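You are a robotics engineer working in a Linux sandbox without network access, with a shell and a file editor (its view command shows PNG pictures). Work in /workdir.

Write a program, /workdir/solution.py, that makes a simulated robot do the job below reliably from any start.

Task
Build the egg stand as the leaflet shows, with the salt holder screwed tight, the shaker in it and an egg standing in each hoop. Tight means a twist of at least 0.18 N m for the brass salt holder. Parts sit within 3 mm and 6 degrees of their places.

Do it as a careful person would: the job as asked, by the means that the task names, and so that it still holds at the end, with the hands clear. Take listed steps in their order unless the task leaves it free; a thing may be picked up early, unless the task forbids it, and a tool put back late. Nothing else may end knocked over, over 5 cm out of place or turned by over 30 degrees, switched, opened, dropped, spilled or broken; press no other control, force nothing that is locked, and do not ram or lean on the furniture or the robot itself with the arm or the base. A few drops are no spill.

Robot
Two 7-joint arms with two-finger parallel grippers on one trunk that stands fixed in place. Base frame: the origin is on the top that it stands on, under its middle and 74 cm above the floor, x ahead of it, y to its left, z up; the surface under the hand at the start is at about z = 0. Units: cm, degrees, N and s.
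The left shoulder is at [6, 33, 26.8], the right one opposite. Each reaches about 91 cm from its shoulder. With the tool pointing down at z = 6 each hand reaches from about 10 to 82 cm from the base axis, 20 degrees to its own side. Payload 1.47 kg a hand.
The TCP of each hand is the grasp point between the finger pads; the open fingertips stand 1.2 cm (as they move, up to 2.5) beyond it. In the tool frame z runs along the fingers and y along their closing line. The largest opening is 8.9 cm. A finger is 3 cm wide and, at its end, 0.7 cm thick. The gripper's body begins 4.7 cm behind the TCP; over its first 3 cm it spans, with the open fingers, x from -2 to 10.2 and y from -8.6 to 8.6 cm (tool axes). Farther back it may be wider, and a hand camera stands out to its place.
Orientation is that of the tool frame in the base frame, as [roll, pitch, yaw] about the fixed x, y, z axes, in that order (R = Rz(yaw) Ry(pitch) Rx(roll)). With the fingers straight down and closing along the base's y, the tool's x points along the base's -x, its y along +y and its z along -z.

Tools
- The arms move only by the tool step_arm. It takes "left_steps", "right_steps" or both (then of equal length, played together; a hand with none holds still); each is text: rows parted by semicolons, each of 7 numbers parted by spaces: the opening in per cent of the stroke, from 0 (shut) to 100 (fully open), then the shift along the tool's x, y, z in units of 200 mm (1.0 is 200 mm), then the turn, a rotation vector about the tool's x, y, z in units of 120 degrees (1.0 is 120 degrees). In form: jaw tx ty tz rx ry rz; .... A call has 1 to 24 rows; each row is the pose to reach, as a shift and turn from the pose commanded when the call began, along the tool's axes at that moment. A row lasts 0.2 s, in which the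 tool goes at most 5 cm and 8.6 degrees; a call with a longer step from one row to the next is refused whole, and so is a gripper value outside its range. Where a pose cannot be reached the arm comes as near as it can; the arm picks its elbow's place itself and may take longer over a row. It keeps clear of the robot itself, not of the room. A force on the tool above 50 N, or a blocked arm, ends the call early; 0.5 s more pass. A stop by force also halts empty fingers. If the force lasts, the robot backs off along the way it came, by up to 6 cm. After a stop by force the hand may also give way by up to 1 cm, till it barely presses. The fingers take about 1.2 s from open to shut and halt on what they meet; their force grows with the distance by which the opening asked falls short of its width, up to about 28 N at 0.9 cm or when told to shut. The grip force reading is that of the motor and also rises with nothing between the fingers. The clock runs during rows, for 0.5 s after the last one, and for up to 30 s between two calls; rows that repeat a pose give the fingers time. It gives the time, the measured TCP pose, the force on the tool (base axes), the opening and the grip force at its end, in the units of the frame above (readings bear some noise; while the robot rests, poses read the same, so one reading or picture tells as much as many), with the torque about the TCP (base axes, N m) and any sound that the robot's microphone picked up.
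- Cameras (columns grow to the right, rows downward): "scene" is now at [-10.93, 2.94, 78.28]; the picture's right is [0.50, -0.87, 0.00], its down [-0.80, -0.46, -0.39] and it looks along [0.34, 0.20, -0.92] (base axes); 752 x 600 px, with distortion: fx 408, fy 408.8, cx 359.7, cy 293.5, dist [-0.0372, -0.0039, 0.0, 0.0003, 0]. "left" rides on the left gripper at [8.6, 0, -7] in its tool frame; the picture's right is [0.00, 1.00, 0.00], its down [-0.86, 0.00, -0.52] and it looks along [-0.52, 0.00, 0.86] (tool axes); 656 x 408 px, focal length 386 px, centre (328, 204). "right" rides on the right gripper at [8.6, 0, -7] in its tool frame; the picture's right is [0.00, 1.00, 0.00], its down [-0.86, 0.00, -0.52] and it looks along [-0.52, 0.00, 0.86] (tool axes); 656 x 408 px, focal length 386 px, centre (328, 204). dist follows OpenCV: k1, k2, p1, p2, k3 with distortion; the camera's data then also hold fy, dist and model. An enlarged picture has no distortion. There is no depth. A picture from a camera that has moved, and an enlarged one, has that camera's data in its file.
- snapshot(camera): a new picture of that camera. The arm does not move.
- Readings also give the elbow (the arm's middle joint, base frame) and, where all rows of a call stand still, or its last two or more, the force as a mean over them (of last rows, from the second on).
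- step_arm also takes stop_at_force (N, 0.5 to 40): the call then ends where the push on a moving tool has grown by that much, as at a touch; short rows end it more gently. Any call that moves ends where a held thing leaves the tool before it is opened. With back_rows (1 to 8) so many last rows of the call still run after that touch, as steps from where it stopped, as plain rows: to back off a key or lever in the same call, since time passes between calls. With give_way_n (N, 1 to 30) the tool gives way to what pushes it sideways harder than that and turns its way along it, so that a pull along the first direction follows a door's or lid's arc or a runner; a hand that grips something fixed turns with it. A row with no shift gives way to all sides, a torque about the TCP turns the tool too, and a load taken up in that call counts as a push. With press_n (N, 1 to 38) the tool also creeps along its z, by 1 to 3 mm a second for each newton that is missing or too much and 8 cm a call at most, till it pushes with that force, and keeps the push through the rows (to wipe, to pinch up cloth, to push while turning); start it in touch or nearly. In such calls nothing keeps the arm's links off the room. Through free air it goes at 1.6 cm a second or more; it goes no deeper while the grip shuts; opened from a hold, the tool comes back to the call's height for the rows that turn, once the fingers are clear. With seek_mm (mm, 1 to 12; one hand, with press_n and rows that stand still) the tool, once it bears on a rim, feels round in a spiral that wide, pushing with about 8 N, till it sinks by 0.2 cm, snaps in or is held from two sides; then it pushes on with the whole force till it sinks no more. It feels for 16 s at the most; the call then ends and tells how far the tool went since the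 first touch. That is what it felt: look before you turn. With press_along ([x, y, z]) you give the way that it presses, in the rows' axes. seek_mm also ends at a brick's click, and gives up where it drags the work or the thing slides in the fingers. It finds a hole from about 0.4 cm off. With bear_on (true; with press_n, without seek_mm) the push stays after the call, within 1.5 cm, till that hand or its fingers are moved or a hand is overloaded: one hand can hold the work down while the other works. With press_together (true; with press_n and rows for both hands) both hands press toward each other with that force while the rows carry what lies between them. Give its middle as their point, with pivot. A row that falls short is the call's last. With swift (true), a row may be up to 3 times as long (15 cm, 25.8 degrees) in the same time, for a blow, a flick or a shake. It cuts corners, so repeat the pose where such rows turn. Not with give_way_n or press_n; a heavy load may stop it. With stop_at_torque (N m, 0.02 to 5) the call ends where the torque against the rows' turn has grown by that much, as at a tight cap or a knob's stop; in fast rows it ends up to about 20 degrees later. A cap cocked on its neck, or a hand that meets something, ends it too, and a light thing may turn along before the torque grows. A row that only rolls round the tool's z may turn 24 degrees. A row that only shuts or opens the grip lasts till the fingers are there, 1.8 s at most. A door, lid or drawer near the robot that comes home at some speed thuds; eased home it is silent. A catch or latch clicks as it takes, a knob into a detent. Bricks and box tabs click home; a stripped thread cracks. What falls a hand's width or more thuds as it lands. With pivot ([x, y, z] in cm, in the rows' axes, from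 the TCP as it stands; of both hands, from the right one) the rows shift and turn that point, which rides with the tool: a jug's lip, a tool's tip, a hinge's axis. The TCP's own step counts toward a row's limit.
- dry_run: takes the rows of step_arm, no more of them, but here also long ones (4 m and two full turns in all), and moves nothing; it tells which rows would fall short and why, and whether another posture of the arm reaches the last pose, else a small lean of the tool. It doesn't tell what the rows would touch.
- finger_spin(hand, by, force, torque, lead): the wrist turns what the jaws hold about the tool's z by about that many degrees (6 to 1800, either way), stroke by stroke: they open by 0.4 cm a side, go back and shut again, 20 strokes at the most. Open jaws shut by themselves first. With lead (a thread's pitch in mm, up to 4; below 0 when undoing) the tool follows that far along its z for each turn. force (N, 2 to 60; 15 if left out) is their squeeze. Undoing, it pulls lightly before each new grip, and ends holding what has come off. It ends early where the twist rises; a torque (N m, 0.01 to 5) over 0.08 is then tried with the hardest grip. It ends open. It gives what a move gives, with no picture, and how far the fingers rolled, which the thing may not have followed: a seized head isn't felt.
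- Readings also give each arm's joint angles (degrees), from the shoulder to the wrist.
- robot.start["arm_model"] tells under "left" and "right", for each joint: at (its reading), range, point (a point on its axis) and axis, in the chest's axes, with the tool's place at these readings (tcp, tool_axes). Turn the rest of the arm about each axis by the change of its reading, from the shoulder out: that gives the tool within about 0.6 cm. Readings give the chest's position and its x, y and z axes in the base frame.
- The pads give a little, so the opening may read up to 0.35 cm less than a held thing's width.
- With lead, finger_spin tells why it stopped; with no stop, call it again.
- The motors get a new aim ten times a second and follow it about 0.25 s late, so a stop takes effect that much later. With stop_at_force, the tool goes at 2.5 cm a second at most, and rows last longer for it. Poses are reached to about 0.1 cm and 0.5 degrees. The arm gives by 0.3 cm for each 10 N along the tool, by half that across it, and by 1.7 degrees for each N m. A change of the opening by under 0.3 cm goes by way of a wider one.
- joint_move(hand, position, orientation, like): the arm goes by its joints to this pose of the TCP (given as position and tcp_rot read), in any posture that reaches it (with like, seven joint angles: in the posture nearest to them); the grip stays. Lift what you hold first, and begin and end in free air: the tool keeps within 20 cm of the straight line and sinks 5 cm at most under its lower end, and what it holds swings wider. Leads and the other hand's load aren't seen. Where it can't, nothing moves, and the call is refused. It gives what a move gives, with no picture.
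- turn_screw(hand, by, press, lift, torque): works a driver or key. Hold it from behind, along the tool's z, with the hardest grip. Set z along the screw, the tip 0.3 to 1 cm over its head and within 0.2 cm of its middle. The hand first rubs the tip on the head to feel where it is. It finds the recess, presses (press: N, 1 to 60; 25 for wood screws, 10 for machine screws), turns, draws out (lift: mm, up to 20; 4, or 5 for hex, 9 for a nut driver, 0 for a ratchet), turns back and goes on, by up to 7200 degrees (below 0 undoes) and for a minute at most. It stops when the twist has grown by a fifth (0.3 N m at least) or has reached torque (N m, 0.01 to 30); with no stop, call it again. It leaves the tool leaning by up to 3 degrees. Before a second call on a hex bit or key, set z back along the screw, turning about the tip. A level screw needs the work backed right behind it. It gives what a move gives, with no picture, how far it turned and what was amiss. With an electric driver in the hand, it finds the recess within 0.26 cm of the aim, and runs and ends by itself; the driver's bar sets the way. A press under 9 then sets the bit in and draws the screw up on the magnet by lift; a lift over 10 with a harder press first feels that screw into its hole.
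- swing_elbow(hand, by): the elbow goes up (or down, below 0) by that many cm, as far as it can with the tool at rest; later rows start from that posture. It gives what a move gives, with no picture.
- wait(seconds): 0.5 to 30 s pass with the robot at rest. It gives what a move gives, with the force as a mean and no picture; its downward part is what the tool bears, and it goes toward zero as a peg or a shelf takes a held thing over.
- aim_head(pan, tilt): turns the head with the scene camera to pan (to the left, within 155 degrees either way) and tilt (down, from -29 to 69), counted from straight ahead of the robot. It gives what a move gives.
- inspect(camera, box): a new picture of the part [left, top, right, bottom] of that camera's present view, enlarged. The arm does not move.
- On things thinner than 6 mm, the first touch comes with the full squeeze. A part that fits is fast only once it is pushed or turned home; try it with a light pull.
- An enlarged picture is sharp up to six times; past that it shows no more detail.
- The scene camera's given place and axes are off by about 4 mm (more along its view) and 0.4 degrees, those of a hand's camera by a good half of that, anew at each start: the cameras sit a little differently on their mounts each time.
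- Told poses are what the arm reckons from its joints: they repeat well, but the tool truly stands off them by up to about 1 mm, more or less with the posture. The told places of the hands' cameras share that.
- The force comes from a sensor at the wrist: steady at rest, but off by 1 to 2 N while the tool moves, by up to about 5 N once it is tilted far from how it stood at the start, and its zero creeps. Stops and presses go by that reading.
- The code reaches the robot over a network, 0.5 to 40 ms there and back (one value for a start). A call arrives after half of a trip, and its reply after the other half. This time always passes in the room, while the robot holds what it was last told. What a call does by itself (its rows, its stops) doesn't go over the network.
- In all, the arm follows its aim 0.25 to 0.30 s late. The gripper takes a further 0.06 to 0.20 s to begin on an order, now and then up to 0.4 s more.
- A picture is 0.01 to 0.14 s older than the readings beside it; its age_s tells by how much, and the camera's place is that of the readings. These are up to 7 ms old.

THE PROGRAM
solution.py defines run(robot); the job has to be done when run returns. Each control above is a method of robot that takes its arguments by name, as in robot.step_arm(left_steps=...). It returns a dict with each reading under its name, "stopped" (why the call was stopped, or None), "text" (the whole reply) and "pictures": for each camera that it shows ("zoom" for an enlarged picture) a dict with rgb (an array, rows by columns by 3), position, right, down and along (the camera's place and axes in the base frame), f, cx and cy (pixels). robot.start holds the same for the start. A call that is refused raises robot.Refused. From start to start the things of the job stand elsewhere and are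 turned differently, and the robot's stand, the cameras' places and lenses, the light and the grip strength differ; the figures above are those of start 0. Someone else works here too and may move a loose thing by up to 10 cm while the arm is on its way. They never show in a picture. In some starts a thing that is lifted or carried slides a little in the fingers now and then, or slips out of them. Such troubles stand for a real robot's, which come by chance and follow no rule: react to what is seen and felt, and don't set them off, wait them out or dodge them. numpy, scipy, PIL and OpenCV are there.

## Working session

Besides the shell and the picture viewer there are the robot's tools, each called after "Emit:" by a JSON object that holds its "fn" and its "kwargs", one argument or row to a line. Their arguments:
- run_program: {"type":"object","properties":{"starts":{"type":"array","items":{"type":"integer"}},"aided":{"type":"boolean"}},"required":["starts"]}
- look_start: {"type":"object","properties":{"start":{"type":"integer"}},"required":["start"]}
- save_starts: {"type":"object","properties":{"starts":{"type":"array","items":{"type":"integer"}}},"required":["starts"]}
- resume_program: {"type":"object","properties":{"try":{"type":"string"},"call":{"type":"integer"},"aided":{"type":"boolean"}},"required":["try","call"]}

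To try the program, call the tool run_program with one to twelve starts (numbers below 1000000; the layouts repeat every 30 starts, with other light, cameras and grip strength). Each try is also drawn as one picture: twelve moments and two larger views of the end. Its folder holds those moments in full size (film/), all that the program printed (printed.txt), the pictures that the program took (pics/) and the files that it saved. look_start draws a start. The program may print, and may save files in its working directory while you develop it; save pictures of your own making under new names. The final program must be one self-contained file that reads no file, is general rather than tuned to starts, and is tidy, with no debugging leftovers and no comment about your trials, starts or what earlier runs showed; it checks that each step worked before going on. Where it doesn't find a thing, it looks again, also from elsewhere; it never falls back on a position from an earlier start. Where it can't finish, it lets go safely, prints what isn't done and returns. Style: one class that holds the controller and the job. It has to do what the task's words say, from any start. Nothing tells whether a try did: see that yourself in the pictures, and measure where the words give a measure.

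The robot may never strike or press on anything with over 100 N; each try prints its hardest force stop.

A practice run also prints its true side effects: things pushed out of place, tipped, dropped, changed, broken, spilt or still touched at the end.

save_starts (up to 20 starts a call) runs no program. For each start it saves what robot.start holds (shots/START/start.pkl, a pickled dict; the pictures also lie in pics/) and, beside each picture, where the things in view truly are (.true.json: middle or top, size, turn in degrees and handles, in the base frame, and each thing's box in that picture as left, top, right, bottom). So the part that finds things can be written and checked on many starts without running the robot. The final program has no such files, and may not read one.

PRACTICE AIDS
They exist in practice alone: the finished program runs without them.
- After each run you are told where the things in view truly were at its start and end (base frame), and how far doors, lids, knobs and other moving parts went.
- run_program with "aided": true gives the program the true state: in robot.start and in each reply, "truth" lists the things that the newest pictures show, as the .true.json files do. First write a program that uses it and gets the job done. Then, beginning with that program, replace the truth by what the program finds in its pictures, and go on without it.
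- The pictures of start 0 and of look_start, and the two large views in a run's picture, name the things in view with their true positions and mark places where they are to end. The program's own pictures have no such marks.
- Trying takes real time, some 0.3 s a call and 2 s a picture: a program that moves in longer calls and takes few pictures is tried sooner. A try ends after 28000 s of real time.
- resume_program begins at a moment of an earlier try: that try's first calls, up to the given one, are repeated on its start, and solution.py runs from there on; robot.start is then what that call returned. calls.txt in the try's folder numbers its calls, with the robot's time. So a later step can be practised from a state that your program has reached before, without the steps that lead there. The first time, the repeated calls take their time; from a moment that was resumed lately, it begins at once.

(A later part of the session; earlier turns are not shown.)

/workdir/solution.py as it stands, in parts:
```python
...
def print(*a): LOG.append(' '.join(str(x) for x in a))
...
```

```bash
cd /workdir && ls runs | tail -5 && N=9 python3 dev/sum.py 023 | cut -c1-260 | head -150
```

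```text
023_start263
023_start264
023_start265
023_start268
023_start269
== 023_start240 end t 930.4 cpu 169.007007666 roll 1362.0 tilts [0, 1, 1, 1, 3, 1] other 0 noway 5
   black stem 120 t228 step_arm r {'stop_at_force': 10.0} p[24.63, 9.79, 16.02] F[-0.9, -0.1, 0.6] M[-0.06, -0.11, 0.03] w2.24 g15.3 stopped in row 4 (right hand): 
   HEIGHT black stem [24.31 9.6 13.74] tilt 0.2 err [ 0.01 0. -0.16] truetilt 1 moved [-0.01 0. 0.04]
   136 REFUSED joint_move it found no way there; nothing moved [ 7. -17. 70. 110. 16. 76. 4.] [ 10. -12. 30.] from [-29.9, -10.8, 33.7, 101.9, 7.8, 83.7, 47.5] [49.94
   SIGHT refuted shaker [10.98 -2.28 3.12] tilt 0.0 err [ 2.78 5.12 -0.08] truetilt 0
   Setback: the shaker is not where it was seen.
   LOOK AGAIN [10.98 -2.28 3.12] call 169
   REVIEW-BAD 3 shaker [24.17 9.52 16.63] tilt 0.9 err [17.97 20.22 13.43] truetilt 0 sup 0.28 score 0.30
   REVIEW-BAD 1 egg [20.33 4.71 7.67] tilt 4.1 err [-0.17 -0.09 -0.03] truetilt 4 sup 0.90 score 0.93
   CARRY None tilt 15 yaw -39 call 342
== 023_start246 end t 846.0 cpu 111.974955972 roll 1318.0 tilts [1, 1, 1, 2, 4, 0] other 0 noway 0
   black stem 121 t226 step_arm r {'stop_at_force': 6.0} p[34.4, 26.56, 17.12] F[0.1, 0.2, -0.5] M[-0.03, 0.01, 0.01] w2.28 g26.8 stopped in row 15 (right hand): th
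   302 DRY right hand would fall short: row 5 (row 5: the arm would meet the robot's body; short by 0.4 cm and 0.0 degrees; no clear posture reaches the last pose from here;
   310 DRY right hand would fall short: row 5 (row 5: the arm would meet the robot's body; short by 0.4 cm and 0.0 degrees; no clear posture reaches the last pose from here)
   349 DRY right hand would fall short: row 2, 3, 4, 5 (row 2: the arm would meet the robot's body; short by 1.8 cm and 0.0 degrees; no clear posture reaches the last pose f
   PICK egg [16.84 42.7 -0.14] right cost 7.2 tilt -30 yaw -214 cpu 1.6 call 349
   364 REFUSED joint_move it found no way there; nothing moved [ 60. 27. 16. 77. -12. 63. -13.] [28. 29. 28.] from [52.5, 60.2, 32.1, 36.5, 1.7, 80.5, 102.3] [28.08, 35.
   366 REFUSED joint_move it found no way there; nothing moved [ 56. 16. 16. 94. 0. 55. -30.] [25. 26. 29.] from [42.5, 34.6, 32.2, 61.1, 11.7, 81.5, 102.3] [25.75, 28
   REVIEW-BAD 4 egg [34.42 20.14 7.57] tilt 13.1 err [ 0.02 -0.06 -0.13] truetilt 16 sup 0.92 score 0.86
   REVIEW-BAD 3 egg [34.43 20.11 7.64] tilt 14.8 err [ 0.03 -0.09 -0.06] truetilt 16 sup 0.88 score 0.83
== 023_start256 end t 869.4 cpu 105.007062656 roll 1353.0 tilts [2, 2, 4, 1, 3, 0] other 0 noway 0
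   REVIEW-BAD 1 brass stem [37.96 4.88 3.71] tilt 0.0 err [ 0.06 -0.12 -0.19] truetilt 0 sup 0.91 score 0.32
   review 3 brass stem [37.93 4.87 3.78] tilt 0.0 err [ 0.03 -0.13 -0.12] truetilt 0 sup 0.88 score 0.53
   black stem 123 t226 step_arm l {'stop_at_force': 6.0} p[38.31, 4.96, 17.09] F[0.1, 0.3, -0.3] M[-0.03, -0.01, 0.01] w2.28 g21.3 stopped in row 13 (left hand): th
   PICK holder [ 8.21 -21.99 -0.01] left cost 6.8 tilt 45 yaw 31 cpu 2.1 call 134
   Setback: the fingers did not close on the holder.
   LOOK AGAIN [ 8.24 -21.97 1.78] call 145
   STUDY holder [ 17.07 -21.9 1.68] tilt 3.0 err [ 0.07 -0.1 -0.12] truetilt 0 score 0.77
   sight False holder [ 17.07 -21.9 1.68] tilt 3.0 err [ 0.07 -0.1 -0.12] truetilt 0 sup 0.66 score 0.77
   CARRY [ 30. -12.25 0. ] table tilt 15 yaw -226 call 188
== 023_start257 end t 827.2 cpu 100.136011461 roll 1310.0 tilts [1, 1, 1, 1, 0, 1] other 0 noway 0
   black stem 119 t225 step_arm r {'stop_at_force': 6.0} p[38.84, 27.86, 17.24] F[0.2, -0.4, 0.6] M[-0.08, 0.05, 0.0] w2.28 g14.7 stopped in row 14 (right hand): th
   review 1 black stem [38.78 27.73 9.63] tilt 0.0 err [-0.02 -0.07 -0.07] truetilt 0 sup 0.73 score 0.50
   holder 155 t284 step_arm l {'stop_at_force': 8.0} p[38.82, 27.64, 16.26] F[-4.9, 2.6, -1.5] M[0.01, 0.12, -0.01] w4.03 g12.1 stopped in row 8 (left hand): th
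   181 REFUSED joint_move it found no way there; nothing moved [ 68. 18. 2. 84. 1. 78. -61.] [26. 20. 29.] from [71.4, -16.8, 4.7, 130.2, 1.4, 66.5, -21.0] [15.03, 4.
   REVIEW-BAD 1 egg [45.09 27.64 7.71] tilt 1.1 err [-0.01 -0.16 0.01] truetilt 1 sup 0.74 score 0.86
   PICK egg [12.98 42.22 -0.01] right cost 9.2 tilt 45 yaw -30 cpu 2.8 call 339
   350 DRY right hand would fall short: row 3, 4, 5 (row 3: the arm would meet the robot's body; short by 0.6 cm and 0.0 degrees; no clear posture reaches the last pose from
   PICK egg [12.97 42.24 -0. ] left cost 10.3 tilt -30 yaw -105 cpu 3.0 call 350
   REVIEW-BAD 4 egg [41.89 22.27 7.69] tilt 4.5 err [-0.01 -0.13 -0.01] truetilt 4 sup 0.92 score 0.89
== 023_start258 end t 820.2 cpu 97.99874547 roll 1342.0 tilts [0, 0, 0, 2, 0, 1] other 0 noway 0
   CARRY [ 30. -18. 0.] table tilt 15 yaw 7 call 128
   STUDY egg [25.8 9.79 2.19] tilt 84.3 err [ 0.1 -0.11 -0.01] truetilt 85 score 0.79
   REVIEW-BAD 4 egg [38.43 -7.74 7.77] tilt 5.0 err [ 0.13 -0.14 0.07] truetilt 5 sup 0.94 score 0.87
   REVIEW-BAD 3 egg [38.44 -7.74 7.7 ] tilt 5.4 err [ 0.14 -0.14 -0. ] truetilt 5 sup 0.96 score 0.94
== 023_start260 end t 691.4 cpu 77.732641705 roll 1337.0 tilts [0, 0, 0, 1, 2, 1] other 0 noway 0
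   REVIEW-BAD 4 egg [44.24 11.09 7.73] tilt 4.6 err [-0.06 -0.01 0.03] truetilt 2 sup 0.90 score 0.90
== 023_start261 end t 720.2 cpu 80.472960521 roll 1348.0 tilts [0, 0, 0, 0, 2, 2] other 0 noway 0
   brass stem 60 t129 step_arm l {'stop_at_force': 10.0} p[42.39, -14.78, 15.1] F[0.1, 0.4, -1.2] M[0.02, 0.02, -0.02] w2.12 g16.9 stopped in row 4 (left hand): the
   HEIGHT brass stem [ 42.24 -15.48 13.21] tilt 0.2 err [ 0.04 0.02 -0.19] truetilt 1 moved [-0.04 -0. 0.06]
   review 1 brass stem [ 42.29 -15.48 3.87] tilt 0.0 err [-0.01 -0.08 -0.03] truetilt 0 sup 0.75 score 0.48
   review 1 black stem [ 42.19 -15.53 9.75] tilt 0.0 err [-0.01 -0.13 0.05] truetilt 0 sup 0.74 score 0.48
   PICK holder [ 19.19 -45.58 -0. ] left cost 7.0 tilt 30 yaw 53 cpu 2.4 call 123
   CARRY [ 30. -30. 0.] table tilt 30 yaw 37 call 134
   holder 167 t284 step_arm l {'stop_at_force': 3.75} p[42.22, -15.32, 16.44] F[0.5, 0.1, -0.1] M[0.05, 0.04, 0.03] w4.05 g27.5 stopped in row 7 (left hand): th
   grip egg [ 37.01 -19.21 8.74] tilt 0.1 err [-0.09 -0.11 -0.06] truetilt 1 moved [-0.26 0.01 0.25] turned 0.1 True
   sight True egg [14.49 12.26 2.87] tilt 0.0 err [ 0.09 -0.04 -0.03] truetilt 0 sup 0.89 score 0.47
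== 023_start263 end t 789.4 cpu 108.390215209 roll 1319.0 tilts [1, 2, 4, 4, 3, 2] other 0 noway 0
   black stem 115 t211 step_arm r {'stop_at_force': 6.0} p[37.09, 13.29, 17.25] F[0.0, 0.1, 0.1] M[0.03, 0.05, 0.01] w2.27 g13.4 stopped in row 14 (right hand): the
   164 REFUSED joint_move it found no way there; nothing moved [ 47. 35. 35. 92. -22. 60. -122.] [22. 25. 13.] from [31.1, -5.7, 40.3, 88.1, 3.6, 96.6, -139.0] [17
   167 REFUSED joint_move it found no way there; nothing moved [ 26. 54. 70. 90. -52. 74. -136.] [22. 25. 13.] from [28.9, 24.0, 54.9, 89.0, -24.3, 85.2, -137.6] [
   170 REFUSED joint_move it found no way there; nothing moved [ 47. 35. 35. 92. -22. 60. -17.] [22. 25. 13.] from [36.5, -6.0, 35.0, 88.9, 3.5, 95.9, -33.9] [17.6, 9.1,
   172 REFUSED joint_move it found no way there; nothing moved [ 47. 35. 35. 92. -22. 60. 58.] [22. 25. 13.] from [36.5, -6.0, 35.0, 88.8, 3.4, 95.9, -34.0] [17.58, 9.1
   REVIEW-BAD 1 egg [40.74 8.39 7.61] tilt 4.1 err [-0.06 -0.11 -0.09] truetilt 3 sup 0.99 score 0.98
   REVIEW-BAD 1 egg [39.2 18.92 7.65] tilt 4.8 err [-0.1 -0.18 -0.05] truetilt 4 sup 0.96 score 0.96
   PICK egg [13.64 43.35 0. ] right cost 6.1 tilt 45 yaw -45 cpu 1.4 call 346
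   358 DRY right hand would fall short: row 3, 4, 5 (row 3: the arm would meet the robot's body; short by 1.3 cm and 0.0 degrees; no clear posture reaches the last pose from
== 023_start264 end t 810.2 cpu 91.478760314 roll 1346.0 tilts [1, 1, 3, 1, 0, 4] other 0 noway 0
   REVIEW-BAD 1 brass stem [34.86 24.27 3.76] tilt 0.0 err [ 0.06 -0.03 -0.14] truetilt 0 sup 0.87 score 0.36
   black stem 125 t226 step_arm r {'stop_at_force': 6.0} p[34.73, 24.48, 17.25] F[-0.1, -0.5, 0.6] M[-0.04, 0.02, 0.0] w2.28 g20.3 stopped in row 13 (right hand): t
   225 REFUSED joint_move it found no way there; nothing moved [ 75. 22. 0. 111. -12. 34. 36.] [22. 24. 12.] from [72.0, 28.3, 1.2, 90.7, -15.7, 52.9, 60.7] [28.37, 26.
   227 REFUSED joint_move it found no way there; nothing moved [ 76. 16. 1. 93. -14. 63. 62.] [24. 23. 26.] from [72.0, 28.3, 1.2, 90.7, -15.7, 52.9, 60.7] [28.37, 26.
   grip egg [26.52 16.56 14.02] tilt 0.2 err [0.12 0.06 0.02] truetilt 1 moved [-0.43 0.02 0.03] turned 0.0 True
   STUDY egg [41.7 37.26 3.52] tilt 0.5 err [ 0.1 -0.04 0.02] truetilt 0 score 0.88
   sight False egg [41.7 37.26 3.52] tilt 0.5 err [ 0.1 -0.04 0.02] truetilt 0 sup 0.93 score 0.88
   grip egg [36.02 17.91 14.13] tilt 0.1 err [0.02 0.01 0.03] truetilt 0 moved [-0.18 0.04 0.26] turned 0.1 True
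   REVIEW-BAD 4 egg [29.14 26.87 7.68] tilt 4.2 err [ 0.04 0.07 -0.02] truetilt 4 sup 0.87 score 0.79
== 023_start265 end t 650.4 cpu 73.593120174 roll 1310.0 tilts [0, 1, 0, 2, 3, 1] other 0 noway 0
   grip brass stem [35.68 -3.55 17.87] tilt 2.4 err [0.08 0.25 0.27] truetilt 0 moved [ 0.11 0.15 -0.26] turned 2.3 True
   grip carrier [32.74 -3.53 16.12] tilt 0.8 err [0.04 0.17 0.02] truetilt 1 moved [0.1 0.12 0.61] turned 0.7 True
== 023_start268 end t 788.5 cpu 95.05787216 roll 1353.0 tilts [2, 3, 1, 4, 0, 4] other 0 noway 0
   review 1 brass stem [37.42 6.77 3.91] tilt 0.0 err [-0.08 -0.03 0.01] truetilt 0 sup 0.63 score 0.42
   review 1 black stem [37.39 6.63 9.76] tilt 0.0 err [-0.11 -0.17 0.06] truetilt 0 sup 0.71 score 0.53
   holder 148 t265 step_arm l {'stop_at_force': 3.75} p[37.45, 6.69, 16.37] F[0.8, 1.3, 1.1] M[-0.07, 0.02, -0.01] w4.06 g21.2 stopped in row 7 (left hand): the
   REVIEW-BAD 1 egg [37.5 12.77 7.73] tilt 6.4 err [-0. -0.13 0.03] truetilt 6 sup 0.98 score 0.96
   REVIEW-BAD 3 egg [37.52 12.82 7.75] tilt 5.0 err [ 0.02 -0.08 0.05] truetilt 6 sup 0.93 score 0.89
   REVIEW-BAD 1 egg [32.05 3.62 7.67] tilt 4.3 err [ 0.05 -0.08 -0.03] truetilt 4 sup 0.89 score 0.90
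   grip egg [35.98 -4.8 13.62] tilt 0.2 err [-0.02 -0.2 -0.08] truetilt 1 moved [-0.88 -0.03 -0.08] turned 0.0 True
== 023_start269 end t 772.8 cpu 94.594830684 roll 1347.0 tilts [3, 2, 0, 1, 0, 1] other 0 noway 0
   PICK holder [ 13.56 -43.29 -0. ] left cost 7.2 tilt 45 yaw 27 cpu 1.7 call 120
   125 DRY left hand would fall short: row 5 (row 5: the arm would meet the robot's body; short by 1.5 cm and 0.0 degrees; no clear posture reaches the last pose from here)
   PICK holder [ 13.7 -43.2 -0.02] right cost 10.5 tilt 30 yaw -35 cpu 3.2 call 125
   143 REFUSED joint_move it found no way there; nothing moved [-121. -78. 35. 136. 6. 125. 104.] [ 12. -40. 34.] from [-77.8, -29.6, 35.2, 158.6, 9.1, 76.4, 159.9
   144 REFUSED joint_move it found no way there; nothing moved [-121. -78. 35. 136. 6. 125. 104.] [ 12. -40. 34.] from [-77.8, -29.6, 35.2, 158.6, 9.1, 76.4, 159.9
   CARRY [42. -1. 0.] table tilt 30 yaw -218 call 149
   holder 183 t318 step_arm r {'stop_at_force': 3.75} p[26.88, -1.77, 16.28] F[-1.1, -0.5, -0.3] M[-0.07, 0.01, 0.01] w4.09 g27.0 stopped in row 6 (right hand):
   holder 185 t326 step_arm r {'stop_at_force': 8.0} p[26.87, -1.77, 16.24] F[-0.5, -2.1, -1.5] M[-0.16, 0.07, -0.02] w4.09 g27.3 stopped in row 8 (right hand):
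   shaker 208 t469 step_arm l p[4.06, -10.32, 13.21] F[0.1, -0.2, -0.4] M[0.03, 0.03, -0.01] w2.6 g0.1 stopped in row 4 (left hand): the held thing left the to
```

```bash
cd /workdir; wc -l src/*.py; cat dev/sum.py
```

```text
    65 src/a_head.py
   102 src/b_shapes.py
   206 src/c_vision.py
   307 src/d_detect.py
   302 src/e_motion.py
   279 src/g_job.py
   252 src/h_look.py
   415 src/i_work.py
  1928 total
import sys,glob,re,pickle,numpy as np
for d in sorted(sum([glob.glob(f'/workdir/runs/{a}*') for a in sys.argv[1:]],[])):
    try: L=open(d+'/log.txt').read().split('\n')
    except FileNotFoundError: continue
    out=[]; kind=''
    for l in L:
        if l.startswith('PICK'):
            kind=l.split('[')[0][5:].strip(); c=float(re.search(r'cost ([\d.]+)',l)[1])
            if c>6: out.append(re.sub(r' q \[.*\]','',l))
        elif l.startswith(('Setback','Giving','Not fit','LOOK','STUDY','SIGHT','REVIEW-BAD','HEIGHT','Traceback','CARRY None')) or 'REFUSED' in l[:14] or 'DRY' in l[:9] or ('CARRY' in l and 'table' in l): out.append(l[:170])
        elif l.startswith('grip'):
            m=np.array(re.search(r'moved \[(.*?)\]',l)[1].split(),float); e=re.search(r'err \[(.*?)\]',l); t=float(re.search(r'turned ([\d.]+)',l)[1])
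            tt=re.search(r'tilt ([\d.]+) err.*truetilt (\d+)',l)
            if np.abs(m).max()>0.25 or t>3 or l.endswith('False') or (e and np.abs(np.array(e[1].split(),float)).max()>0.32) or (tt and abs(float(tt[1])-float(tt[2]))>3): out.append(l[:170])
        elif l.startswith(('sight','review')):
            if float(re.search(r'score ([\d.]+)',l)[1])<0.56 or l.startswith('sight False'): out.append(l[:170])
        elif l.startswith('stand'):
            e=re.search(r'err \[(.*?)\]',l)
            if ' False ' in l or (e and np.abs(np.array(e[1].split(),float)).max()>0.35): out.append(l[:170])
        elif l.startswith('   ') and ('stopped' in l or 'left the tool' in l) and not re.search(r"force': [235]\.0",l) and 'finger_spin' not in l and 'fingers rolled' not in l: out.append(kind+' '+l.strip()[:150])
        elif l.startswith('      >') and ('sound' in l or ' hear' in l): out.append(kind+' '+l.strip()[:150])
    S=pickle.load(open(d+'/shots.pkl','rb')); last={}
    for s in S[-4:]:
        for t in s['truth'] or []:
            if t['centre'][2]>3.6: last[t['name'][-6:],round(t['centre'][0]/2),round(t['centre'][1]/2)]=t['tilt']
    roll=sum(float(x) for l in L for x in re.findall(r'fingers rolled: ([\d.]+)',l))
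    print('==',d.split('/')[-1],L[-2][:40],'roll',roll,'tilts',[v for k,v in last.items() if 'egg' in k[0]],'other',max([v for k,v in last.items() if 'egg' not in k[0] and 'aflet' not in k[0]],default=None),'noway',sum(l.startswith('NO WAY') for l in L))
    for l in out[:int(__import__('os').environ.get('N',14))]: print('  ',re.sub(r' +',' ',l))
```

```bash
cd /workdir && cat src/*.py > solution.py && python3 -c "import ast;ast.parse(open('solution.py').read());print('ok')" && wc solution.py && grep -n "truth\|open(\|pickle\|log\.txt" solution.py; md5sum solution.py; cp solution.py dev/final_v1.py
```

```text
ok
  1928  12219 100385 solution.py
0e94e7692d88d7b6bd3f3b67947ea99b  solution.py
```

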